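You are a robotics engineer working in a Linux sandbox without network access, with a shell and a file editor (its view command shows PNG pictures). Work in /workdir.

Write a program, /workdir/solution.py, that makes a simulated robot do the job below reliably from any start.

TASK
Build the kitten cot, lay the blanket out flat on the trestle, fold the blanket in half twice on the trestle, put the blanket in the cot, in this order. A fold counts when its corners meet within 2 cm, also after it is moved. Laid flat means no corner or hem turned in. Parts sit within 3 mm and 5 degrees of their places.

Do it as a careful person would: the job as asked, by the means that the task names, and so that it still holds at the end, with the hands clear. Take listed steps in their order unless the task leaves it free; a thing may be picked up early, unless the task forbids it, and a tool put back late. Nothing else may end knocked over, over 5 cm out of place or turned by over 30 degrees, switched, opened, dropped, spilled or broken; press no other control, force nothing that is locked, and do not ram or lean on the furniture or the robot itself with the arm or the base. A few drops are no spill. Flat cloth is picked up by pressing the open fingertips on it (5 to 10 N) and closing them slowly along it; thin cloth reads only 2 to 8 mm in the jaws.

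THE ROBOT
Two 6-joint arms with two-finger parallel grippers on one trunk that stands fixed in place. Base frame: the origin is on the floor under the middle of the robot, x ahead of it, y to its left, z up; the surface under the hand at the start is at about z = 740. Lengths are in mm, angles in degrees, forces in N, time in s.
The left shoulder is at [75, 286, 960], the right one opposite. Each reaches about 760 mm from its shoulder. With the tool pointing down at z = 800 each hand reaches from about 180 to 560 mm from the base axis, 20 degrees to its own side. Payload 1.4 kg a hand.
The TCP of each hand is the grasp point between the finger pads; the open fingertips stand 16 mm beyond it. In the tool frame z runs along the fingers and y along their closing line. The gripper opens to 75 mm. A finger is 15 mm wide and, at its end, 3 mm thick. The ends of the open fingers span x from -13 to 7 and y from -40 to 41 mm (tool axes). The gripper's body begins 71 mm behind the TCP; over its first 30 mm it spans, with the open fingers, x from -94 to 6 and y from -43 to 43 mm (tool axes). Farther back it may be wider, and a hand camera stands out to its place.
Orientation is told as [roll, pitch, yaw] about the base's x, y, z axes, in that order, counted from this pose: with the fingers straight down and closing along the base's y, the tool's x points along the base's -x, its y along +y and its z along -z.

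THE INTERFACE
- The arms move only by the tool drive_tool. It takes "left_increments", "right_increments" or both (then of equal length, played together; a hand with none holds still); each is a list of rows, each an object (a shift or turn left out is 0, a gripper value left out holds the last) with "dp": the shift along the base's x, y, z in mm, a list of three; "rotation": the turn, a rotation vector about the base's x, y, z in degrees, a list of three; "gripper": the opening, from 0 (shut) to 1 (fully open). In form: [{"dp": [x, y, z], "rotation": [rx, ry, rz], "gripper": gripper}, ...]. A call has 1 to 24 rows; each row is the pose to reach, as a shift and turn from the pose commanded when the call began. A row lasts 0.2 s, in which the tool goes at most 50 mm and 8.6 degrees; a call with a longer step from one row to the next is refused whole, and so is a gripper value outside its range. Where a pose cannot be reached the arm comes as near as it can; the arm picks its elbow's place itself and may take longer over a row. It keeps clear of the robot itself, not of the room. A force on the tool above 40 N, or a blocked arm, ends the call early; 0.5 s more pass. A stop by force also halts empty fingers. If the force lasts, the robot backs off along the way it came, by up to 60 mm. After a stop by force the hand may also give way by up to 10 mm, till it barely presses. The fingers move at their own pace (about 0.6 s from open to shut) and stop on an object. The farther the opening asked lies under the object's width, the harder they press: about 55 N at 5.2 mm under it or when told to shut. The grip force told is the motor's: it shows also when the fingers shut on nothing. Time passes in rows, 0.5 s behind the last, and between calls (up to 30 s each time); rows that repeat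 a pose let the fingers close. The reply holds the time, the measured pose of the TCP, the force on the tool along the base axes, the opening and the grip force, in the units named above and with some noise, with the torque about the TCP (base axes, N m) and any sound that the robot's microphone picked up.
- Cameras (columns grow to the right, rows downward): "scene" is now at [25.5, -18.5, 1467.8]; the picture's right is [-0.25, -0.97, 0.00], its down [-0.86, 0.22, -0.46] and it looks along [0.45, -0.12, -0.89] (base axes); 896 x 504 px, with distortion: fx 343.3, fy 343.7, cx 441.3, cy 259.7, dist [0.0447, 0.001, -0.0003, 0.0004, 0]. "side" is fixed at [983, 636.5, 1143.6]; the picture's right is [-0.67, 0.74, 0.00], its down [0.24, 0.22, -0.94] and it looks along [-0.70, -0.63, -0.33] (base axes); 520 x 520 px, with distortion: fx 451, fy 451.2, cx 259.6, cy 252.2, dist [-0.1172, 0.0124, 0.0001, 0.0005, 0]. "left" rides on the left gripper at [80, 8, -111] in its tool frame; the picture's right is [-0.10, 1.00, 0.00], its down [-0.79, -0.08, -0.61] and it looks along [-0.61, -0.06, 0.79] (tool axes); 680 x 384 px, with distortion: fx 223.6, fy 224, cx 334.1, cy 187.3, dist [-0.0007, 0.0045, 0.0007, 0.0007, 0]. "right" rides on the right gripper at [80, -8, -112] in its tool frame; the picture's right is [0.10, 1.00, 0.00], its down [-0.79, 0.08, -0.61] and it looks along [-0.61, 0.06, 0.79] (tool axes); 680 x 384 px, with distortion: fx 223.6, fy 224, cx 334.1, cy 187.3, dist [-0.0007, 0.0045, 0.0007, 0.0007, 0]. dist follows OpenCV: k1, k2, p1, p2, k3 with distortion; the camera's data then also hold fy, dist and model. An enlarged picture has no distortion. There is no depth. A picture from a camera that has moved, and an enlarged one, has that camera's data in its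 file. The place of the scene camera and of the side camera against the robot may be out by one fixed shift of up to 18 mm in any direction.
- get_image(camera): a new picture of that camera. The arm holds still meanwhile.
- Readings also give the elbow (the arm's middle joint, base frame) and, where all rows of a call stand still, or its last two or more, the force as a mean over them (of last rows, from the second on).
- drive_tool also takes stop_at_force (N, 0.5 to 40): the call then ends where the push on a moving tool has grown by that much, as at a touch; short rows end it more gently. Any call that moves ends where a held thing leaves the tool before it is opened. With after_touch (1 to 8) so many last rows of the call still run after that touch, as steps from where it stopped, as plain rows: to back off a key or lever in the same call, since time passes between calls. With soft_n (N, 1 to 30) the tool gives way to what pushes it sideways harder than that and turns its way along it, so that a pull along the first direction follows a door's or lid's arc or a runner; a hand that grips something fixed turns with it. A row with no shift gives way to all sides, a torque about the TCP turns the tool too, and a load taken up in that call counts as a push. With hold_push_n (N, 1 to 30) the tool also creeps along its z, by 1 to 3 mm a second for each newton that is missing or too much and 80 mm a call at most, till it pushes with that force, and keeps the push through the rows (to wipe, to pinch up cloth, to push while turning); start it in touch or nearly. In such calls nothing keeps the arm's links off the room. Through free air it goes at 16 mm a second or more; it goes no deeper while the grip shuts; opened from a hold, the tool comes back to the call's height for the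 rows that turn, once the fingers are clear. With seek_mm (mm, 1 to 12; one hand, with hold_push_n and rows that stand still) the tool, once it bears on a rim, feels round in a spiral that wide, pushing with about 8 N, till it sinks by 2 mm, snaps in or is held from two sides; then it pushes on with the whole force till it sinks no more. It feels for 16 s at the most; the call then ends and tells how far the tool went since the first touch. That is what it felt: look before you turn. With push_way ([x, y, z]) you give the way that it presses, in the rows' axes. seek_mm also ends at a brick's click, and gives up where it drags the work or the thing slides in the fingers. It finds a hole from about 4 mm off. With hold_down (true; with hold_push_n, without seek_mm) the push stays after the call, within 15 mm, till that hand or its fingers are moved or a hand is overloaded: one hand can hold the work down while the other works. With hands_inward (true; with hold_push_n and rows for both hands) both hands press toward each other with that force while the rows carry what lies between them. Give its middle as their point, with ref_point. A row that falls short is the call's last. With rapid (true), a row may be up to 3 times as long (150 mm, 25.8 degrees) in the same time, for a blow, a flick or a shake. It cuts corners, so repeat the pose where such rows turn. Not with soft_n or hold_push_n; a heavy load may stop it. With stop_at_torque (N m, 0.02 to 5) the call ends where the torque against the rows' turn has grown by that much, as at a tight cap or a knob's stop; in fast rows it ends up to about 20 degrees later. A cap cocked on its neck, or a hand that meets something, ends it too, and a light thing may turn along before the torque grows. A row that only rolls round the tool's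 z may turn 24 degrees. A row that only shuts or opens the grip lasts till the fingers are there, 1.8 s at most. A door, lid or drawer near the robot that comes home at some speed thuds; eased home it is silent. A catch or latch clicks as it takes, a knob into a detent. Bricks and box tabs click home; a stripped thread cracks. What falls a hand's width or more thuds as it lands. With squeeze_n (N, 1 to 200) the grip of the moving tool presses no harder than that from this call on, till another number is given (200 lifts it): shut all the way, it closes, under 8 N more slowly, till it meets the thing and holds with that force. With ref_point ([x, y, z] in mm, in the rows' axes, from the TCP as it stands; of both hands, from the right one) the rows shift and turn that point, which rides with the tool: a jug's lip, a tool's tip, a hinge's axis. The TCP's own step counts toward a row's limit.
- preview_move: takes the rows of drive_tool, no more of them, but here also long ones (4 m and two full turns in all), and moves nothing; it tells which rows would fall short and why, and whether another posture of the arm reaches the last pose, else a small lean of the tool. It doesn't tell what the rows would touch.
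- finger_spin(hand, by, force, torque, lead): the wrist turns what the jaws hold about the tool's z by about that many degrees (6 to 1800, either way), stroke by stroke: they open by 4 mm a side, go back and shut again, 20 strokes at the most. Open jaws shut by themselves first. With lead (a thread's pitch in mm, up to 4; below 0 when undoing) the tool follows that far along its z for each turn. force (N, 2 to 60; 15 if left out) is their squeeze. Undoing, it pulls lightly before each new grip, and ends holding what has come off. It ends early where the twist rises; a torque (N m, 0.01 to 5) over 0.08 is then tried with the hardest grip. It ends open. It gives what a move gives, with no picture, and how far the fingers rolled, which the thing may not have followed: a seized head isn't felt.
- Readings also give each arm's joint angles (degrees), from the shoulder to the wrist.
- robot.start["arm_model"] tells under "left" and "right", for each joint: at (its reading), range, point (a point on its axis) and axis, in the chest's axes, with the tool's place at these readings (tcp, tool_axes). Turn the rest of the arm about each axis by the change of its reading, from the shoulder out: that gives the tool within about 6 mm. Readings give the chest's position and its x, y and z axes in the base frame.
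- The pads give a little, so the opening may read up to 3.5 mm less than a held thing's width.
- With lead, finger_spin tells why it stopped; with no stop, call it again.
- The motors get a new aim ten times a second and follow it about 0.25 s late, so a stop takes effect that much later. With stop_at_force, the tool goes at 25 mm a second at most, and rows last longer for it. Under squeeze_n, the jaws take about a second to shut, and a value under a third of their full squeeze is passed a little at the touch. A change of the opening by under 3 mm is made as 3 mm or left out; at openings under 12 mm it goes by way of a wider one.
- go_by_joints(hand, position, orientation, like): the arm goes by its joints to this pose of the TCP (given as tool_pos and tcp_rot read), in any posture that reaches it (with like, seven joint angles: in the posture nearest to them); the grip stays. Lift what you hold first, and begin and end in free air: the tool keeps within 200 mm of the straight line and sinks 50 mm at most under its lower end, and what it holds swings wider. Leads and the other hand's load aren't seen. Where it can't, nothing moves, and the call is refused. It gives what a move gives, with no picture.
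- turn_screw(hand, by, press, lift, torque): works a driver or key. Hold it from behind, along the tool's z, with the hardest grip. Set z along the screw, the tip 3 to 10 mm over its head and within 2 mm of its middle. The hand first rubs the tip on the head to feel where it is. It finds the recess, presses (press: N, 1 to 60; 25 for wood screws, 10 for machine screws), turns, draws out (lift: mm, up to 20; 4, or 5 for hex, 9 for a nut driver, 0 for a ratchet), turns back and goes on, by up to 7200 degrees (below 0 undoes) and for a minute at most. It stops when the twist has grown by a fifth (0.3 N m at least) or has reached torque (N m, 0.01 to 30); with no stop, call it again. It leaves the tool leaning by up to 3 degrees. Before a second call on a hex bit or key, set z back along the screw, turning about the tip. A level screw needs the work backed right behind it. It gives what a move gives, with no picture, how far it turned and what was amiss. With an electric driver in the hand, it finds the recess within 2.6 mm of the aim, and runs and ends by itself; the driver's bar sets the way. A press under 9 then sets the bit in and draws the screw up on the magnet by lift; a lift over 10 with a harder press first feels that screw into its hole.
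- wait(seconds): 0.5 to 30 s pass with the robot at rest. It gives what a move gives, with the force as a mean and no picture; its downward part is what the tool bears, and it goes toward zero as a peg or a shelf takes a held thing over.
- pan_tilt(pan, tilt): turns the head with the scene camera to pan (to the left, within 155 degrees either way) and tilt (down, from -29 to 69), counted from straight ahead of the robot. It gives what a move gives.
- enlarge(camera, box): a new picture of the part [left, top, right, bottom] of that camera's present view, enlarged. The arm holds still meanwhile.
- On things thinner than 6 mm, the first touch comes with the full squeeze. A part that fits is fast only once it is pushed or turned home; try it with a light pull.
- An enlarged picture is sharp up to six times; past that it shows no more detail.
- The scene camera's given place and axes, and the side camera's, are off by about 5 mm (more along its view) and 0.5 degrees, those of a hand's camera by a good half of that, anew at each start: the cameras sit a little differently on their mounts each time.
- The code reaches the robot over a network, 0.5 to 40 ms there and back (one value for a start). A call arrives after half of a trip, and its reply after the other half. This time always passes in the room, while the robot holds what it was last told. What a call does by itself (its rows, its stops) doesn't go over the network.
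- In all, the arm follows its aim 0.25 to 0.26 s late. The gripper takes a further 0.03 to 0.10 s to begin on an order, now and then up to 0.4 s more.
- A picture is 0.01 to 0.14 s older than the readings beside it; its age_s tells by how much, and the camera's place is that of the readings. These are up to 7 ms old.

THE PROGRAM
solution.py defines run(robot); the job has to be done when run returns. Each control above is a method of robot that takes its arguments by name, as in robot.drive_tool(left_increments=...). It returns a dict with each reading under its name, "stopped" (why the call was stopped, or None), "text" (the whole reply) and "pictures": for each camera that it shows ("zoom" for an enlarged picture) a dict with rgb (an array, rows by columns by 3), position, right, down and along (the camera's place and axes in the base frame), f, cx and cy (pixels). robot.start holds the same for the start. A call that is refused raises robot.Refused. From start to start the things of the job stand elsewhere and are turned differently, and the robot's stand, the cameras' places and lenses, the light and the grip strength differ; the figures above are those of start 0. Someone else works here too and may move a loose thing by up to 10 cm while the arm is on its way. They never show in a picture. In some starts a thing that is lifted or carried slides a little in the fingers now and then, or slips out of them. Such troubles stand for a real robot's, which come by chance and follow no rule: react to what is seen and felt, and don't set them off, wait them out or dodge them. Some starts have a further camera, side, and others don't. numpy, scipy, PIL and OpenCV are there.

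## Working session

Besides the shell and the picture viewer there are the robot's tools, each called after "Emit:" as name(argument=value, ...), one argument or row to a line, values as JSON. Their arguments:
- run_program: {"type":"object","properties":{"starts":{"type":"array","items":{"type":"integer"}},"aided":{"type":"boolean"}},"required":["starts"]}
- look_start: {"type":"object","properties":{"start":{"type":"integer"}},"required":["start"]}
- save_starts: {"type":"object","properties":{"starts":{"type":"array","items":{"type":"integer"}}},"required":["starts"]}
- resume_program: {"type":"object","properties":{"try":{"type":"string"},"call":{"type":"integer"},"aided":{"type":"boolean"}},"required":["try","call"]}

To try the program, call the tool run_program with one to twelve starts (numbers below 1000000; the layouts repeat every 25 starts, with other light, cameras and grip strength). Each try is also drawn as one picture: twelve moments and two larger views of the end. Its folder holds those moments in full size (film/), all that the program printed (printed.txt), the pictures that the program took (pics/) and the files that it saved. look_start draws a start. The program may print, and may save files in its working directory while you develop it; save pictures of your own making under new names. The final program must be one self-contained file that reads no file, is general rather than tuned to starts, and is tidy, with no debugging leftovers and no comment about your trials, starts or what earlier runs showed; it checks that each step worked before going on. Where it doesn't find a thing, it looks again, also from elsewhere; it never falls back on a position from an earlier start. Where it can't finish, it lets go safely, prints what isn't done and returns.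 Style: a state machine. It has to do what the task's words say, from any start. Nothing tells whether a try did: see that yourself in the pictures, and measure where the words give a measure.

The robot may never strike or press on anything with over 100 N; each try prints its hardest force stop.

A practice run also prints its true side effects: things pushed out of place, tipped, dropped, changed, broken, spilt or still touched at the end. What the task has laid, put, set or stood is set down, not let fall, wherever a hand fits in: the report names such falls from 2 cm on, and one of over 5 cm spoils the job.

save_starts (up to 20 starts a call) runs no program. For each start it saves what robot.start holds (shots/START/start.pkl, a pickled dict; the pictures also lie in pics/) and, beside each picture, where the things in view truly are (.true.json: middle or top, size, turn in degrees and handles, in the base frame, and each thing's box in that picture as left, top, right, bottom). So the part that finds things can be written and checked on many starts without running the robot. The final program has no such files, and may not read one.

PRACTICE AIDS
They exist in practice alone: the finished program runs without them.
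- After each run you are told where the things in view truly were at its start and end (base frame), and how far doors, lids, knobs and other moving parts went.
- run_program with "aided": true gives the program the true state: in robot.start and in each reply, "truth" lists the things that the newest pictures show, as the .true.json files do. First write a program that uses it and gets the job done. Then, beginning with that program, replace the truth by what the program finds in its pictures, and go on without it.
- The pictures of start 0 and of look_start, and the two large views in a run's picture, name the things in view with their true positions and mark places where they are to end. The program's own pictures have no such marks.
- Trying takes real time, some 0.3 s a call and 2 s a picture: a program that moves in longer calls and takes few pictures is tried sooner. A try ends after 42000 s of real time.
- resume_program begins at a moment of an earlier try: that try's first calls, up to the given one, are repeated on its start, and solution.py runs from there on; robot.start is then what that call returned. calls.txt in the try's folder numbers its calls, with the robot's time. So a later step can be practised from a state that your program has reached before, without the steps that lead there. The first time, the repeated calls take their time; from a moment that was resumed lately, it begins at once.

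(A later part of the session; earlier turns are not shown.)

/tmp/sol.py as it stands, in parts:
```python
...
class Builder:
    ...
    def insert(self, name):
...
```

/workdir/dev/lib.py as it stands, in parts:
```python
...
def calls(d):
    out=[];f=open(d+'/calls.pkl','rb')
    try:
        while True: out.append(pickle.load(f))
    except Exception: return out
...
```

```bash
cd /workdir && cat dev/lib.py; cat dev/sol_loop.py; cat dev/make.py; cat src/f_reach.py
```

```text
import glob,json,os,sys,pickle,time
for _f in sorted(glob.glob('/workdir/src/*.py')):
    exec(compile(open(_f).read(),_f,'exec'))
from PIL import Image
np.set_printoptions(precision=1,suppress=True,linewidth=170)
def load(path):
    d=json.load(open(path[:-4]+'.json')); d['rgb']=np.array(Image.open(path).convert('RGB'))
    p=Picture(d); p.path=path; return p
def save(path,img): Image.fromarray(np.asarray(img).astype(np.uint8)).save(path)
def mosaic(imgs,cols,path='/tmp/m.png',w=None):
    imgs=[np.dstack([i]*3) if i.ndim==2 else i for i in imgs]
    if w: imgs=[cv2.resize(i,(w,int(i.shape[0]*w/i.shape[1])),interpolation=cv2.INTER_AREA) for i in imgs]
    h=max(i.shape[0] for i in imgs);w=max(i.shape[1] for i in imgs);rows=-(-len(imgs)//cols)
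    m=np.zeros((h*rows,w*cols,3),np.uint8)
    for k,i in enumerate(imgs): m[h*(k//cols):h*(k//cols)+i.shape[0],w*(k%cols):w*(k%cols)+i.shape[1]]=i
    save(path,m)
def label(img,t,at=(4,14)):
    cv2.putText(img,str(t),at,0,0.5,(0,0,0),3);cv2.putText(img,str(t),at,0,0.5,(255,255,0),1);return img
def truth(s):
    d={}
    for s2 in (s%25,s%25+25):
        for f in glob.glob(f'/workdir/shots/{s2}/pics/*.true.json'):
            for o in json.load(open(f))['things']: d[o['name']]=o
    return d
import re
def start_no(): return int(re.search(r'start(\d+)',os.getcwd()).group(1))
def log(*a):
    with open('log.txt','a') as f: f.write(' '.join(map(str,a))+'\n')
class Spy:
    """dev wrapper: logs every call and keeps truth"""
    def __init__(s,robot):
        s._r=robot; s.start=robot.start; s.Refused=robot.Refused; s.T={o['name']:o for o in robot.start.get('truth',[])}; s.n=0; s.t0=time.time()
        s.f=open('calls.pkl','wb'); SPY[0]=s; s.t=0; pickle.dump(robot.start,open('start.pkl','wb')); open('src.txt','w').write(''.join(open(f).read() for f in sorted(glob.glob('/workdir/src/*.py'))))
    def __getattr__(s,name):
        def call(**k):
            r=getattr(s._r,name)(**k); s.n+=1; s.t=r.get('t',s.t)
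            s.T.update({o['name']:o for o in r.get('truth',[])})
            pickle.dump((s.n,name,k,{a:b for a,b in r.items() if a!='pictures'},time.time()-s.t0),s.f); s.f.flush()
            extra=[l for l in r['text'].split('\n') if not re.match(r'(t:|left_|right_|chest|head pan|taken|\S+ joints allow|[\d.]+ times|stops so far)',l)]
            if extra or r['stopped']: log('   #',s.n,name,r.get('t'),extra)
            return r
        return call
def box(c,size,yaw=0):
    return np.array([np.array(c)+turn(EZ,yaw)@(np.array(s)*size/2) for s in itertools.product((-1,1),repeat=3)])
def calls(d):
    out=[];f=open(d+'/calls.pkl','rb')
    try:
        while True: out.append(pickle.load(f))
    except Exception: return out
def pic(d):
    p=Picture.__new__(Picture); p.__dict__=dict(d); p.rgb=p.rgb.astype(np.float32); return p
def draw(p,parts,pose,img=None,col=(255,255,0),covers=()):
    img=u8(p) if img is None else img
    for u in outline(p,parts,pose,covers)[1]: cv2.circle(img,tuple((u*16).astype(int)),12,col,-1,cv2.LINE_AA,4)
    return img

def u8(p): return np.clip(p.rgb,0,255).astype(np.uint8)
SPY=[None]; _k=[0]
def fmt(x):
    if isinstance(x,(float,np.floating)): return f'{x:.2f}'
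    return str(x)
def trace(*a,show=None,img=None,outline=None,hands=(),board=None,pose=None,keep=None,quiet=False,grips=None,stage=None,job=None,peek=None,tuck=None,flap=None,marked=None,keep_at=None,state=None):
    s=SPY[0]
    if quiet: return
    if s is None: print(*map(fmt,a)); return
    tag=''
    if keep is not None and KEEP[0]:
        pk=lambda p: {**p.__dict__,'rgb':u8(p)}
        pickle.dump(([pk(p) for p in keep[0]],*keep[1:],dict(s.T)),open(f'k{s.n:03d}.pkl','wb'))
    if board and s.T:
        if pose is None: s.get_image(camera='scene')
        if board in s.T:
            o=s.T[board]; c=s.T['kitten cot'] if 'kitten cot' in s.T else s.T['cot']; C=frame(turn(EZ,c['yaw']),at_height(c.get('centre',c.get('top')),740)); mid=(0,0,o['size'][2]/2)
            t=apply(inverse(C),o['centre'])
            if pose is None: a+=('TRUE',t-apply(SEATS[board],mid),wrap(o['yaw']-c['yaw']),o['tilt'])
            else: a+=('ERR',apply(pose,mid)-t,wrap(heading(pose[:3,0])-o['yaw']+c['yaw']))
    if outline is not None:
        img=show_outline(outline,s.T); pickle.dump((s.n,outline.points,s.T.get('blanket')),open(f'o{s.n:03d}.pkl','wb'))
    if stage:
        c,f=stage; p=c.rig.close_up(np.array([e+turn(EZ,f.way)@v for e in f.ends.values() for v in block((50,-f.length/2-50),(-40,40),[0])]),0); C=np.array(s.T['blanket']['own_corners'],float)-c.off; A=turn(EZ,f.way); tips={h:tip(c.rig.pose(h)) for h in HANDS}
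        pickle.dump(({**p.__dict__,'rgb':u8(p)},C,f,tips,{h:c.rig.joints(h) for h in HANDS}),open(f's{s.n:03d}.pkl','wb')); i=lambda v:np.round(v).astype(int).tolist()
        for h in HANDS:
            near=C[np.abs((C-f.ends[h])@A[:,1])<90]; near=near[np.argsort(near[:,2])]
            a+=(h[0],'tip',i((tips[h]-f.ends[h])@A),'off',i((tips[h]-tip(c.rig.goal[h]))@A),'z',c.rig.goal[h][:3,2]@A,'C',i((near-f.ends[h])@A))
        img=cv2.resize(u8(p),(p.size[0]*400//p.size[1],400),interpolation=cv2.INTER_AREA)
    if job:
        j,st=job; c=j.cloth; tag={'FOLD_ONCE':'FLAT','FOLD_TWICE':'1','DRAW_COT_NEAR':'2','CHECK_BED':'COT','WITHDRAW':'COT'}.get(st.name)
        if tag and not j.setbacks[st]:
            try: fold_state(c,c.look(apply(j.scene.cot,COT_RIM)) if tag=='COT' else j.outline,tag)
            except Exception as e: why(e)
        tag=''; checkpoint(j.rig,j,st)
        if st.name in VARY: vary(VARY[st.name])
        if st.name in HALT or s.t>CAP[0]+200 and st.name!='CHECK_BED' or s.t>CAP[0] and st.name in('SPREAD','PASS_BOARD','FETCH_BOARD'): raise SystemError('halt')
    if peek and PEEK:
        c,nips=peek; rig=c.rig
        while rig.queue: rig._send({})
        h=PEEK[0]; n=nips[h]; PEEK[1].append(np.concatenate([cv2.resize(u8(rig.close_up(n.point+block((-45,55),(-65,65),[15]),0)),(360,280),interpolation=cv2.INTER_AREA),cv2.resize(np.asarray(s.enlarge(camera=h,box=[250,130,430,270])['pictures']['zoom']['rgb']).astype(np.uint8),(360,280))])); C=np.array(s.T['blanket']['own_corners'],float)[c.ids][[1,0,3,2]]; A=turn(EZ,n.closing)
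        a=(a[0],rig.gap(h),'tips',((apply(rig.pose(h),TIP+np.outer((-.5,.5),EY)*rig.gap(h))-n.point)@A).round().astype(int).tolist(),'C',((C-n.point)@A).astype(int).tolist())
    if flap:
        f,h,o,hold=flap; A=turn(EZ,f.way); L=(o.points-hold)@A; sd=f.sides[h]; bare=sample(colour_masks(o.picture)['green'].astype(np.float32),o.picture.pixels(o.points+6*o.outward))>.5; ok=bare&(o.outward@A[:,1]*sd>.8)
        a+=('tip',((hold-f.starts[h])@A).round().astype(int).tolist(),'hem',[int(np.median(L[m,1])*sd) if m.any() else None for r in (50,90,130) for m in [ok&(abs(L[:,0]-r)<15)]])
    if tuck:
        c=tuck; at=(tip(c.rig.pose('left'))+tip(c.rig.pose('right')))/2; at=at_height(at,(at[2]+760)/2); img=cv2.resize(u8(c.rig.close_up(at+block((-190,190),(-190,190),[0]),0)),(460,400),interpolation=cv2.INTER_AREA)
        if 'side' in s.start['pictures'] and VERBOSE[0]: img=np.concatenate([img,side_view(at,230,200,(460,400))])
        C=np.array(s.T['blanket']['own_corners'],float)[c.ids][[1,0,3,2]]; a+=((C-at_height(C[0],740)).astype(int).tolist(),'max',int(max(norm((p-q)[:2]) for p in C for q in C)),'span',c.span(),norm(tip(c.rig.goal['left'])-tip(c.rig.goal['right'])),[c.rig.gap(h) for h in HANDS])
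    if marked:
        p,pts=marked; im=u8(p); [cv2.circle(im,tuple(u.astype(int)),1,(255,255,0),-1) for u in p.pixels(pts)]; im=cv2.resize(im,(im.shape[1]*400//im.shape[0],400),interpolation=cv2.INTER_AREA); img=im if img is None else np.concatenate([img,im],1)
    if grips:
        rig,nips=grips; ims=[cv2.resize(np.asarray(s.enlarge(camera=h,box=[250,130,430,270])['pictures']['zoom']['rgb']).astype(np.uint8),(360,280)) for h in nips]; img=np.concatenate(ims,1)
        if 'blanket' in s.T:
            C=np.array(s.T['blanket']['own_corners'])
            for h,n in nips.items():
                d=C-tip(rig.pose(h)); d=d[np.argsort(norm(d))]; d=d[norm(d)<max(norm(d[0])+1,70)]; a+=('CORNER',(d@turn(EZ,n.closing+180*(n.back<0))).astype(int).tolist())
    if hands and VERBOSE[0]:
        ims=[np.asarray(s.get_image(camera=h)['pictures'][h]['rgb']).astype(np.uint8) for h in hands if h in s.start['pictures']]
        ims=[cv2.resize(i[120:384,190:490],(575,506),interpolation=cv2.INTER_CUBIC) if i.shape[0]==384 else cv2.resize(i,(506,506)) if i.shape[0]==520 else cv2.resize(i[:,150:750],(600,506)) for i in ims]
        img=np.concatenate(ims,1)
    if (outline is not None or hands) and 'blanket' in s.T: a=a+('TRUE',np.array(s.T['blanket']['own_corners']).astype(int).tolist(),s.T['blanket'].get('lies_open'))
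    if state:
        c=state[0]; c.rig.close_up(apply(c.scene.cot,COT_RIM),0); C=np.array(s.T['blanket']['own_corners'],float)[c.ids][[1,0,3,2]]; v=c.scene.cot[:3,1]*np.sign(c.scene.cot[0,1]); A=np.array([np.cross(v,EZ),v,EZ]).T
        log('FOLD'+state[1],*((C[1:]-at_height(C[0],740))@A).round().astype(int).tolist(),'max',int(max(norm((p-q)[:2]) for p in C for q in C)))
    if keep_at: checkpoint(keep_at[0].rig,*keep_at)
    if show is not None or img is not None:
        _k[0]+=1; tag=f'd{_k[0]:03d}_{a[0]}.jpg'.replace(' ','_'); Image.fromarray(draw(*show) if img is None else img).save(tag,quality=88)
    log(f'[{s.n} t={s.t} r={time.time()-s.t0:.0f}]',*map(fmt,a),tag)
def show_outline(o,T=None,marks=()):
    p=o.picture; im=u8(p)
    for u in p.pixels(o.points[::2]): cv2.circle(im,tuple((u*16).astype(int)),10,(255,255,0),-1,cv2.LINE_AA,4)
    for t in o.tips():
        u=p.pixels(t.point); cv2.circle(im,tuple(u.astype(int)),5,(0,255,255),1); label(im,f'{t.score:.2f}',tuple(p.pixels(t.point-22*toward(t.inward)).astype(int)-(14,-4)))
    if T is not None and 'blanket' in T:
        for i,c in enumerate(T['blanket']['own_corners']):
            u=p.pixels(c).astype(int); cv2.drawMarker(im,tuple(u),(255,255,255),cv2.MARKER_CROSS,12,1); cv2.putText(im,str(i),tuple(u+(5,-5)),0,0.7,(255,255,255),2)
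    for m in marks: cv2.drawMarker(im,tuple(p.pixels(m).astype(int)),(0,0,255),cv2.MARKER_TILTED_CROSS,10,2)
    return im

VERBOSE=[True]; KEEP=[False]
import traceback
def guard(f):
    def run(robot):
        globals()["print"]=log
        try: f(Spy(robot))
        except Exception as e:
            tb=traceback.extract_tb(e.__traceback__); log('EXC',repr(e)[:300],[(t.name,t.lineno) for t in tb[1:]])
    return run
class Ideal:
    """offline robot: goes exactly where told"""
    class Refused(Exception): pass
    def __init__(s,pan=-4):
        s.P={h:rest_pose(h,2) for h in HANDS}; s.G={h:75. for h in HANDS}; s.t=0; s.rows=[]
        a=turn(EZ,pan)@turn(EY,55)
        s.start=s.r(); s.start['pictures']={'scene':dict(rgb=np.zeros((504,896,3)),position=[27,-3,1468],right=-a[:,1],down=-a[:,2],along=a[:,0],f=343,cx=448,cy=252)}
        for h in HANDS:
            R=s.P[h][:3,:3]; sd=SIDE[h]; s.start['pictures'][h]=dict(rgb=np.zeros((384,680,3)),position=apply(s.P[h],(80,8*sd,-111)),right=R@[-.1*sd,1,0],down=R@[-.79,-.08*sd,-.61],along=R@[-.61,-.06*sd,.79],f=224,cx=340,cy=192)
    def r(s):
        d={'stopped':None,'t':s.t,'text':''}
        for h in HANDS:
            d[h+'_tool_pos']=s.P[h][:3,3].copy(); d[h+'_tcp_rot']=Rotation.from_matrix(s.P[h][:3,:3]@DOWN).as_euler('xyz',True); d[h+'_finger_gap']=max(s.G[h],8); d[h+'_contact_force']=[0,0,0]
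        return d
    def drive_tool(s,**k):
        for h in HANDS:
            if h+'_increments' in k:
                rows=k[h+'_increments']; P=s.P[h]; n=len(rows)
                for row in rows:
                    s.P[h]=frame(turn(row.get('rotation',[0,0,0]))@P[:3,:3],P[:3,3]+row['dp']); s.G[h]=row.get('gripper',s.G[h]/75)*75; s.rows.append((h,s.P[h]))
        s.t+=0.2*n+0.5
        return s.r()
def offline(s):
    L=pickle.load(open('/workdir/dev/layouts.pkl','rb'))[s]
    g=Rig(Ideal(heading(L['table'][:3,0])-4)); sc=Scene(g)
    sc.table,sc.table_size,sc.cot,sc.rack,sc.leaflet=L['table'],np.array([740.,1380]),L['cot'],L['rack'],L['leaflet']
    sc.boards={n:sc.rack@RACK_SLOT[n] for n in BOARDS}; sc.expect_blanket(truth(s)['blanket']['corners'])
    return g,sc
def sub(f,a,b):
    f='/workdir/src/'+[x for x in os.listdir('/workdir/src') if x.startswith(f)][0]; s=open(f).read(); assert s.count(a)==1,(f,s.count(a),a); open(f,'w').write(s.replace(a,b))
def prepared(robot):
    """dev: survey, cached per start number"""
    g=Rig(robot); sc=Scene(g); f=f'/workdir/dev/cache/{start_no()}.pkl'
    if os.path.exists(f):
        d=pickle.load(open(f,'rb')); sc.__dict__.update(d['scene']); g.gains,g.correction=d['gains'],d['correction']
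        for h in HANDS: g.calibration[h]=Calibration(h,d['cal'][h]); g.goal[h]=g.pose(h)
        g.reading=robot.pan_tilt(pan=d['pan'],tilt=55); sc.rest(which=2); g.look()
    else:
        sc.survey(); pan=[c[2]['pan'] for c in calls('.') if c[1]=='pan_tilt'][-1]
        pickle.dump(dict(scene={k:v for k,v in sc.__dict__.items() if k!='rig'},gains=g.gains,correction=g.correction,cal={h:g.calibration[h].values for h in HANDS},pan=pan),open(f,'wb'))
    return g,sc
def cut(f,a,b,new):
    f='/workdir/src/'+[x for x in os.listdir('/workdir/src') if x.startswith(f)][0]; s=open(f).read(); i=s.index(a); j=s.index(b,i) if b else len(s); open(f,'w').write(s[:i]+new+s[j:])

class Replay:
    """feeds a recorded try back to the program"""
    class Refused(Exception): pass
    def __init__(s,d,start):
        s.C=calls(d); s.files=sorted(f for f in glob.glob(d+'/pics/*.png') if not os.path.basename(f).startswith('000')); s.n=0; s.T={}
        s.files.sort(key=lambda f:int(os.path.basename(f).split('_')[0]))
        f=d+'/start.pkl'
        s.start=pickle.load(open(f if os.path.exists(f) else f'/workdir/shots/{start}/start.pkl','rb'))
    def __getattr__(s,name):
        def call(**k):
            if s.n>=len(s.C): raise EOFError
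            c=s.C[s.n]; s.n+=1; assert c[1]==name,(s.n,c[1],name)
            r=dict(c[3]); s.T.update({o['name']:o for o in r.get('truth',[])})
            if name in ('enlarge','get_image'):
                f=s.files.pop(0); d=json.load(open(f[:-4]+'.json')); d['rgb']=np.array(Image.open(f).convert('RGB'))
                r['pictures']={'zoom' if name=='enlarge' else k['camera']:d}
            return r
        return call
def checkpoint(g,*objs):
    r=g.robot; g.robot=None; rd=g.reading; g.reading={a:b for a,b in rd.items() if a!='pictures'}
    pickle.dump((g,)+objs,open(f'cp{r.n}.pkl','wb')); g.robot=r; log('checkpoint',r.n)
def restore(robot,path):
    o=pickle.load(open(path,'rb')); o[0].robot=robot; robot.start['pictures']={'scene':0,'left':0,'right':0,**pickle.load(open(os.path.dirname(path)+'/start.pkl','rb'))['pictures']}; return o

def why(e): log('TROUBLE',str(e)[:150],[(t.name,t.lineno) for t in traceback.extract_tb(e.__traceback__)[1:]])

VARY={}; _rng=np.random.default_rng()
def vary(VARY):
    d={}
    for k,v in VARY.items(): x=v[_rng.integers(len(v))]; d.update(zip(k.split(','),x) if ',' in k else {k:x})
    for k,x in d.items(): (Q if k in Q else P)[k]=x
    log('FOLDV',d)
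def film(c,hand='right'):
    t=tip(c.rig.pose(hand)); m=(t+at_height(SPY[0].T['blanket']['centre'] if t[2]>1100 and t[1]>-250 else c.scene.cot[:3,3],770))/2
    p=c.rig.close_up(m+block((-190,190),(-190,190),[0]),0); return cv2.resize(u8(p),(p.size[0]*270//p.size[1],270),interpolation=cv2.INTER_AREA)

HALT=[]; PEEK=[]; CAP=[1e9]
def side_view(at,w=170,h=80,size=(640,300)):
    s=SPY[0]; p=Picture(pickle.load(open(f'/workdir/shots/{start_no()}/start.pkl','rb'))['pictures']['side']); u=p.pixels(at); k=np.array([w,h])*p.focal[0]/norm(p.eye-at)
    return cv2.resize(np.asarray(s.enlarge(camera='side',box=[int(v) for v in np.clip(np.r_[u-k,u+k],0,520)])['pictures']['zoom']['rgb']).astype(np.uint8),size,interpolation=cv2.INTER_AREA)
def sheet(ims,cols=3):
    ims=ims+[ims[0]*0]*(-len(ims)%cols); trace('scoop',img=np.concatenate([np.concatenate(ims[i:i+cols],1) for i in range(0,len(ims),cols)],0))
def pop():
    L=open('/workdir/dev/queue.txt').read().strip().split('\n'); open('/workdir/dev/queue.txt','w').write('\n'.join(L[1:])); log('BEGIN',time.ctime(),L[0]); return L[0]
def fold_state(c,o,tag):
    """offsets from the bottom corner: along the long side outward, across outward, height"""
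    C=np.array(SPY[0].T['blanket']['own_corners'],float); way=c.way() if tag!='COT' else heading(c.scene.cot[:3,1]*np.sign(c.scene.cot[0,1])); R=rectangle(o,way); sides=norm(np.roll(R,-1,0)-R).astype(int)
    u=unit(R[1]+R[0]-R[2]-R[3]); A=np.array([u,np.cross(EZ,u),EZ]).T; rel=lambda i,j:((C[c.ids[i]]-at_height(C[c.ids[j]],740))@A).round().astype(int).tolist()
    if tag=='FLAT': c.ids=[int(np.argmin(norm(C-r))) for r in R]; D=(C[c.ids]-R)[:,:2]; c.off=np.r_[np.median(D,0),0]; log('FOLD0',sides,norm(D-np.median(D,0)).astype(int),C[c.ids,2].astype(int)-740,SPY[0].T['blanket']['lies_open']); return R
    if tag=='1': log('FOLD1',sides,'A',rel(3,2),'B',rel(0,1))
    else: log('FOLD'+tag,sides,rel(0,1),rel(3,1),rel(2,1),'max',int(max(norm((a-b)[:2]) for a in C for b in C)))
    ps=[c.rig.close_up(R[k]+block((-75,45),(-60,60),[10])+(0,15*s,0),0) for k,s in ((1,1),(2,-1))[:1+(tag=='1')]] if tag!='COT' else [c.rig.close_up(C.mean(0)+block((-60,60),(-60,60),[0]),0)]
    pickle.dump((tag,[{**p.__dict__,'rgb':u8(p)} for p in [o.picture]+ps],R,C[c.ids]),open(f'z{SPY[0].n:03d}.pkl','wb')); trace('zoom',img=np.concatenate([cv2.resize(u8(p),(500,500),interpolation=cv2.INTER_AREA) for p in ps],1))
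    return R
def whole(robot,first='FETCH_BOARD'):
    g,sc=prepared(robot); j=Job(robot); j.rig,j.scene,j.homes=g,sc,dict(cot=sc.cot,rack=sc.rack,leaflet=sc.leaflet); j.builder,j.cloth=Builder(g,sc),Cloth(g,sc); j.spreader,j.folder=Spreader(j.cloth),Folder(j.cloth)
    if first=='MAKE_ROOM': no_build()
    j.run(State[first]); return j
def again(robot,run,call):
    g,j,st=restore(robot,f'/workdir/runs/{run}_start{start_no()}/cp{call}.pkl'); j.begun[st]-=1; return j,st
class _Old(pickle.Unpickler):
    def find_class(s,m,n): return (lambda v:next(x for x in State if x.task==v[0])) if n=='State' else super().find_class(m,n)
def again(robot,run,call):
    d=f'/workdir/runs/{run}_start{start_no()}'; g,j,st=_Old(open(f'{d}/cp{call}.pkl','rb')).load(); g.robot=robot; robot.t=g.reading['t']; robot.n=call; open('start.pkl','wb').write(open(d+'/start.pkl','rb').read())
    robot.start['pictures']={'scene':0,'left':0,'right':0,**pickle.load(open(d+'/start.pkl','rb'))['pictures']}
    j.begun={**dict.fromkeys(State,0),**j.begun}; j.setbacks={**dict.fromkeys(State,0),**j.setbacks}; j.begun[st]-=1
    if not isinstance(j.setbacks,dict): j.setbacks=dict.fromkeys(State,0); j.due=st; j.spreader.shortfall=15.
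    return j,st
def try_tuck(robot,run,call,see=True,whole=False,**k):
    j,st=again(robot,run,call); [(Q if a in Q and not a.startswith('P') else P).update({a.lstrip('P'):b}) for a,b in k.items()]; c=j.cloth
    if see: PEEK[:]=['right',[]]
    if not whole:
        def stop(*a,**k): raise SystemError('halt')
        c.carry=stop
    try: j.tuck_in(); j.scene.rest(which=2); fold_state(c,c.look(),'COT')
    finally:
        if see: sheet(PEEK[1],5)

def no_build():
    global RIBS,RIB_GRASPS
    RIBS,RIB_GRASPS=12.,RACK_SLOT['footboard']@shift(0,0,50)@frame(turn(EX,12))@plate_grasps([0],[0],range(-50,51,10))@shift(-TIP)
    def f(sc): sc.boards={n:sc.rack@RACK_SLOT[n] for n in BOARDS}
    Scene.find_empty_rack=f
def shots(d):
    """call number -> (picture file, last arm reading, truth)"""
    files=sorted((f for f in glob.glob(d+'/pics/*.png') if not os.path.basename(f).startswith('000')),key=lambda f:int(os.path.basename(f).split('_')[0])); out={}; rd=None; T={}
    for c in calls(d):
        T={**T,**{o['name']:o for o in c[3].get('truth',[])}}
        if 'left_tool_pos' in c[3]: rd=c[3]
        if c[1] in('enlarge','get_image'): out[c[0]]=(files.pop(0),rd,T,c[2]['camera'])
    return out
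def job_at(d,call):
    n=max(k for k in (int(re.search(r'cp(\d+)',f)[1]) for f in glob.glob(d+'/cp*.pkl')) if k<=call); return _Old(open(f'{d}/cp{n}.pkl','rb')).load()[1]
class Still:
    """hands out recorded pictures"""
    def __init__(s,S,zoom=None,scene=None): s.S,s.z,s.s=S,zoom,scene
    def _p(s,n):
        f=s.S[n][0]; d=json.load(open(f[:-4]+'.json')); d['rgb']=np.array(Image.open(f).convert('RGB')); return d
    def enlarge(s,**k): return {'pictures':{'zoom':s._p(s.z)}}
    def get_image(s,**k): return {'pictures':{'scene':s._p(s.s)}}

def setq(k): [(P if a in P else Q).update({a:b}) for a,b in k.items()]
def mid(robot,run,call):
    d=f'/workdir/runs/{run}_start{start_no()}'; g,*o=_Old(open(f'{d}/cp{call}.pkl','rb')).load(); g.robot=robot; robot.t=g.reading['t']; robot.n=call; open('start.pkl','wb').write(open(d+'/start.pkl','rb').read())
    robot.start['pictures']={'scene':0,'left':0,'right':0,**pickle.load(open(d+'/start.pkl','rb'))['pictures']}; return o
def try_lay(robot,run,call,**k):
    f,tr=mid(robot,run,call); setq(k); f.lay_in(tr); c=f.cloth; fold_state(c,c.look(apply(f.scene.cot,COT_RIM)),'COT')
def try_all(robot,run,call,**k):
    j,st=again(robot,run,call); setq(k); c=j.cloth; j.tuck_in(); fold_state(c,c.look(apply(j.scene.cot,COT_RIM)),'COT')
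def try_leave(robot,run,call,**k):
    f,fo=mid(robot,run,call); setq(k); f.leave(fo); c=f.cloth; fold_state(c,c.look(),str(fo.layers))
def stroke(f,tr,hand,pts,closing=0,opening=60,pace=.3,sway=0,nod=0):
    """pts: (run from the held edge, outward from the middle, up from the floor)"""
    c,rig=f.cloth,f.rig; bed=tr.bed(f.scene.cot); side=tr.sides[hand]; way=heading(bed[:3,0]); o=np.ravel(opening)
    pts=[(*pts[0][:2],90)]+list(pts)+[(*pts[-1][:2],90)]
    path=c.plan({hand:[Station(apply(bed,(a,side*b,u)),way+closing*side,nod*side,(1,.5,2),pinching(nod*side),max(o),1,give=0,sway=sway*side) for a,b,u in pts]})[0][hand]
    rig.travel({hand:path[0]},f.scene.boxes('blanket'),{hand:o[0]}); rig.move({hand:path[1]},bias={hand:rig.sag([hand])[hand]+rig.lean(hand,-Q.get("push",4)*EZ)},pace=.5); log('at',apply(inverse(bed),tip(rig.pose(hand))))
    rig.move({hand:path[2:-1]},{hand:o},pace=pace,rows=5); log('to',apply(inverse(bed),tip(rig.pose(hand)))); rig.move({hand:path[-1]},pace=.5)
def try_pat(robot,run,call,strokes,**k):
    f,tr=mid(robot,run,call); setq(k); f.lay_in(tr); c=f.cloth
    for s in strokes: stroke(f,tr,*s); fold_state(c,c.look(apply(f.scene.cot,COT_RIM)),'COT')
exec(compile(open('/workdir/dev/t2.py').read(),'t2','exec'))
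import sys; sys.path.insert(0,'/workdir/dev')
from lib import *
@guard
def run(robot):
    VERBOSE[0]=False; CAP[0]=880; VARY.update(SPREAD={'slant':[10,30]},TUCK_IN={'follow':[1.1,1.35]})
    Job.tidy_up=lambda j:State.INSPECT
    whole(robot); log('END')
"""concatenates src into one file, without trace lines and with the dev dicts inlined"""
import glob,re,sys,ast
s=''.join(open(f).read() for f in sorted(glob.glob('/workdir/src/*.py')))
D={}
for n in 'PQ':
    m=re.search(rf'^{n} = (dict\(.*\))\n',s,re.M)
    if m: D[n]=eval(m[1]); s=s.replace(m[0],'')
s=re.sub(r'\b([PQ])\["(\w+)"\]',lambda m:repr(D[m[1]][m[2]]),s)
s=re.sub(r'^ +trace\(.*\n','',s,flags=re.M)
s=re.sub(r'\n{4,}','\n\n\n',s)
ast.parse(s); assert 'trace' not in s
open(sys.argv[1] if sys.argv[1:] else '/workdir/solution.py','w').write(s); print(s.count('\n'),'lines')


# ---------------------------------------------------------------- choosing the hand's attitude along a path

def attitudes(twists, sways, nods):
    """Turns of the tool about the vertical, about its closing line and across that line."""
    angles = block(twists, sways, nods)
    return angles, Rotation.from_euler("ZXY", angles[:, [0, 2, 1]], True).as_matrix() @ DOWN


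def pinching(nod):
    return attitudes(np.arange(-50, 51, 10), np.arange(-55, 56, 5), (nod - 4, nod, nod + 4))


FREE = attitudes(np.arange(-90, 91, 15), *[(-110, -95, -80, -65, -50, -36, -24, -12, 0, 12, 24, 36, 50, 65, 80, 95, 110)] * 2)


class Station:
    """A point on a fingertip path.

    closing is the heading of the jaws' closing line and nod how far the fingers should point that way;
    care weighs leaving that attitude: by twisting, by swaying about the closing line and by nodding.
    Where the point can't be reached, it may give by so many mm toward the middle of the arm's range.
    shown are points that the arm should not hide from the head camera; drop is how far it must be free to sink.
    The flips of a path's last station tell whether the hand may be turned by half a turn (1) or not (0).
    """

    def __init__(self, point, closing, nod=0.0, care=(0.2, 0.2, 0.2), choices=FREE, opening=0.0, margin=12.0,
                 back=0.0, give=240, shown=None, sway=0.0, drop=0.0, flips=(0, 1)):
        self.point, self.closing, self.nod, self.care = np.asarray(point, float), closing, nod, care
        self.choices, self.opening, self.margin, self.back, self.give = choices, opening, margin, back, give
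        self.shown, self.sway, self.drop, self.flips = shown, sway, drop, flips

    def options(self, rig, hand, boxes, flip):
        """The postures that may serve, and their costs; flip turns the hand by half a turn."""
        angles, turns = self.choices
        turns = turn(EZ, self.closing - 90) @ turns
        easier = unit(at_height(ARM_BASE[hand] + 300 * EX, min(self.point[2], 1100)) - self.point)
        for give in range(0, self.give + 1, 15):
            poses = frame(turns @ turn(EZ, 180 * flip), self.point + give * easier - turns @ (TIP + self.back * EY))
            joints, slack = rig.solve(hand, poses)
            costs = (((angles - (0, self.sway, self.nod)) * self.care / 20) ** 2).sum(1) + (np.maximum(14 - slack, 0) / 8) ** 2
            order = np.argsort(costs)
            order = order[slack[order] > 4][:600]
            joints, poses, costs = joints[order], poses[order], costs[order] + give / 3
            balls = arm_balls(hand, joints, self.opening)
            room = np.minimum.reduce([clearance(balls, boxes), clearance(arm_balls(hand, joints, fingers=False), TABLE_TOP),
                                      3 * (apply(poses, [(-96, 0, -45)])[:, 0, 2] - TABLE_Z - 10)]) - self.margin
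            if self.drop:
                room = np.minimum(room, clearance((balls[0] - self.drop * EZ, balls[1]), boxes))
            if (room > 0).any():
                break
        if self.shown is not None:
            costs += np.clip(25 - sight(rig.view.eye, self.shown, balls), 0, 50).sum(1) / 12
        return joints[room > 0], (costs + (np.maximum(20 - room, 0) / 14) ** 2)[room > 0]


def arm_gap(hand, joints, others):
    return between(arm_balls(hand, joints, 50), arm_balls(OTHER[hand], others, 50))


def jostling(gaps):
    return (np.maximum(60 - gaps, 0) / 20) ** 2 + (np.maximum(38 - gaps, 0) / 3) ** 2


def best_path(hand, options, start, others):
    """The best postures among the options of a row of stations, and their cost; others are the other arm's postures."""
    layers, totals, before = [], np.zeros(1), None if start is None else start[None]
    for index, (joints, costs) in enumerate(options):
        if not len(joints):
            return np.inf, None
        if others is not None:
            costs = costs + jostling(arm_gap(hand, joints, others[index]))
        joints, costs = joints[np.argsort(costs)[:250]], np.sort(costs)[:250]
        steps = np.zeros((1, len(joints))) if before is None else (((joints - before[:, None]) / 50) ** 2).sum(-1)
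        layers.append((joints, np.argmin(totals[:, None] + steps, 0)))
        totals, before = (totals[:, None] + steps).min(0) + costs, joints
    path, best = [], np.argmin(totals)
    for joints, back in reversed(layers):
        path.insert(0, joints[best])
        best = back[best]
    return totals.min(), np.array(path)


def plan_paths(rig, stations, boxes, flips=None, crowded=False):
    """Paths for one hand or for two that keep clear of each other: (cost, {hand: poses}, {hand: flip}).

    With flips given, the hands already hold something and go on from where they are.
    With crowded, a hand that has no stations can't make way.
    """
    options = {hand: {flip: [station.options(rig, hand, boxes, flip) for station in row]
                      for flip in ([flips[hand]] if flips else row[-1].flips)} for hand, row in stations.items()}
    still = {OTHER[hand]: np.tile(rig.posture(OTHER[hand]), (len(row), 1)) for hand, row in stations.items() if crowded}

    def plan(hand, others):
        return min((best_path(hand, row, rig.posture(hand) if flips else None, others) + (flip,)
                    for flip, row in options[hand].items()), key=lambda found: found[0])

    def in_turn(hands):
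        costs, postures, chosen = {}, dict(still), {}
        for hand in hands:
            costs[hand], postures[hand], chosen[hand] = plan(hand, postures.get(OTHER[hand]))
            if postures[hand] is None:
                return np.inf, {}, {}, np.inf
        paths, gap = {hand: tool_pose(hand, joints) for hand, joints in postures.items()}, np.inf
        if len(paths) == 2:
            gap = arm_gap("left", *(solve_arm(hand, dense(paths[hand], 4))[0] for hand in HANDS)).min()
        cost = sum(costs.values()) + jostling(gap) if gap > 20 else np.inf
        return cost, {hand: paths[hand] for hand in stations}, chosen, gap

    best = in_turn(stations)
    if len(stations) == 2 and best[3] < 70:
        best = min(in_turn(HANDS * 2), in_turn(HANDS[::-1] * 2), key=lambda found: found[0])
    return best[:3]
```

```bash
cd /workdir && cp -r src bak/src_r && cat dev/lays.py dev/sum.py && python3 - <<'E'
import sys; sys.path.insert(0,'dev')
from lib import *
C=calls('runs/121_start116')
for c in C[::-1]:
    t=[o for o in c[3].get('truth',[]) if o['name']=='blanket']
    if t: print(t); break
E
for d in runs/121_start*; do echo $d $(grep -m1 -n "STATE MAKE_ROOM" $d/log.txt | sed 's/.*t=//; s/ .*//') $(grep -m1 "STATE SPREAD" $d/log.txt | sed 's/.*t=//; s/ .*//') $(grep "taut" $d/log.txt | head -4| sed 's/.*t=//; s/ r=.*taut//' | awk '{printf "%s:%d ", $1,$3}') $(grep " spot " $d/log.txt | sed -n 2p | sed 's/.*spot//'); done; ls dev/cache
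```

```text
import sys; sys.path.insert(0,'/workdir/dev')
from lib import *
def told(r,h): return frame(Rotation.from_euler("xyz", r[h + "_tcp_rot"], True).as_matrix() @ DOWN, r[h + "_tool_pos"])
rows=[]
for d in [d for r in sys.argv[1:] for d in sorted(glob.glob(f'runs/{r}_start*'))]:
    P_=re.split(r'STATE ',open(d+'/log.txt').read()); CC={c[0]:c for c in calls(d)}
    for a,b,nx in zip(P_,P_[1:],P_[2:]):
        if a.startswith('SPREAD') and 'TROUBLE' not in a and a.count('taut')==1 and a.count('] pinched')==1:
            m=re.search(r'\[(\d+) t=.*\] laid (.*)',a); n=int(m[1]); j=job_at(d,n); c=j.cloth; n0=int(re.search(r'\[(\d+) t=.*taut',a)[1])
            cs=lambda x:(lambda C:C[np.argsort(-C[:,0])])(c.local(np.array(eval(re.search(r'TRUE (\[\[.*\]\])',x)[1]))))
            C=cs(b); mf=re.search(r'misfit \[ *(\d+)\S* +\S+ +(\d+)',b); r=CC[n0+1][3]; j.rig.reading=r
            rows.append((int(re.search(r'taut \S+ (\d+)',a)[1]),d.split('start')[1],*re.findall(r'FOLDV (.*)',a),'hem',re.search(r'\] ([\d.]+) \[arr',m[2])[1][:3],'plan',[eval(x) for x in re.findall(r'array\((\[[^]]*\])',m[2])[2:]][0][::2],'got',[c.local(tip(j.rig.pose(h))).astype(int).tolist()[::2] for h in HANDS],'far',C[:2,0].astype(int),'near',C[2:,0].astype(int),mf and mf.groups(),'OK' if nx.startswith('FOLD') else '--'))
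for r in sorted(rows,key=lambda r:r[0]): print(*r)
import sys,glob,re
short={'FETCH_BOARD':'f','PASS_BOARD':'p','INSERT_BOARD':'i','CHECK_BOARD':'c','MAKE_ROOM':'R','SPREAD':'S','FOLD_ONCE':'1','FOLD_TWICE':'2','TUCK_IN':'T','WITHDRAW':'W','INSPECT':'','DRAW_COT_NEAR':'D','CHECK_BED':'B','TIDY_UP':'U'}
for d in sorted(glob.glob(f'/workdir/runs/{sys.argv[1]}_start*'),key=lambda d:int(d.split('start')[1])):
    L=open(d+'/log.txt').read().split('\n'); seq=''; more=[]; t=0
    for l in L:
        m=re.search(r't=([\d.]+) r=\d+\] STATE (\w+)',l)
        if m: t=int(float(m[1])); seq+=short.get(m[2],'('+m[2].lower()+')')+(f'@{t} ' if m[2] in('MAKE_ROOM','FOLD_ONCE') else '')
        if l.startswith(('TROUBLE','EXC')): seq+='!'; more.append(re.sub(r"[()' ]",'',l[l.find('[('):]).replace('run,','').join([l[8:l.find('[(')][:75]+' ',''])[:190])
        if l.startswith('FOLD'): more.append(l.replace(', ',','))
    print(d.split('start')[1],re.sub('(S!){4,}','S!*',seq),t); more=[m for i,m in enumerate(more) if m not in more[max(i-1,0):i] and 'halt' not in m]
    if len(sys.argv)>2: more=[m for m in more if re.search(sys.argv[2],m)]
    for m in more: print(' ',m)
[{'name': 'blanket', 'centre': [417.0, -459.0, 781.0], 'corners': [[349.0, -598.0, 782.0], [522.0, -575.0, 777.0], [498.0, -331.0, 782.0], [310.0, -346.0, 790.0]], 'top_z': 805.0, 'own_corners': [[524.0, -558.0, 776.0], [523.0, -555.0, 771.0], [533.0, -547.0, 790.0], [522.0, -575.0, 777.0]], 'lies_open': 0.25}]
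runs/121_start103 316.9 370.8 414.5:540 452.2:291 490.3:610 536.8:497 [513.5 271.3 740. ] 48.24 -24.50 0
runs/121_start104 257.9 303.8 349.4:646 384.4:480 423.5:482 461.6:479 [459.3 -18.8 740. ] -0.35 38.22 35
runs/121_start106 283.1 343.9 463.4:411 887.2:397 [536.2 241.8 740. ] 51.23 -7.20 10
runs/121_start108 188.6 233.6 281.9:589 313.1:570 343.9:592 372.9:594 [539.1 256.5 740. ] 48.29 -4.39 40
runs/121_start116 280.8 339.2 385.8:542 417.7:513 452.6:484 785.5:585 [455.7 -8.5 740. ] -0.09 36.23 45
runs/121_start117 242.6 302.6 348.5:558 387.3:486 423.8:544 463.4:532 [425.1 -16. 740. ] -0.28 10.99 10
runs/121_start118 270.0 291.2 342.3:557 377.3:499 412.1:474 450.5:482 [452.3 -18.4 740. ] -0.35 32.22 30
runs/121_start119 255.1 286.1 334.0:569 364.9:473 398.1:472 437.1:496 [452.1 -17.7 740. ] 0.26 32.22 30
runs/121_start120 371.9 405.4 454.0:634 488.5:487 529.8:503 845.4:425 [461.8 -21.6 740. ] -0.17 36.51 60
runs/121_start121 211.2 229.5 271.9:589 305.3:500 339.2:471 378.8:483 [459.9 -23.5 740. ] -0.11 39.10 50
runs/121_start122
runs/121_start124 320.9 352.8 401.6:613 432.6:497 464.9:484 509.8:475 [402.7 -21. 740. ] -0.20 -6.47 0
0.pkl
1.pkl
10.pkl
103.pkl
104.pkl
106.pkl
108.pkl
11.pkl
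116.pkl
117.pkl
118.pkl
119.pkl
12.pkl
120.pkl
121.pkl
122.pkl
124.pkl
13.pkl
14.pkl
15.pkl
16.pkl
18.pkl
19.pkl
2.pkl
21.pkl
24.pkl
3.pkl
4.pkl
5.pkl
6.pkl
7.pkl
8.pkl
9.pkl
```

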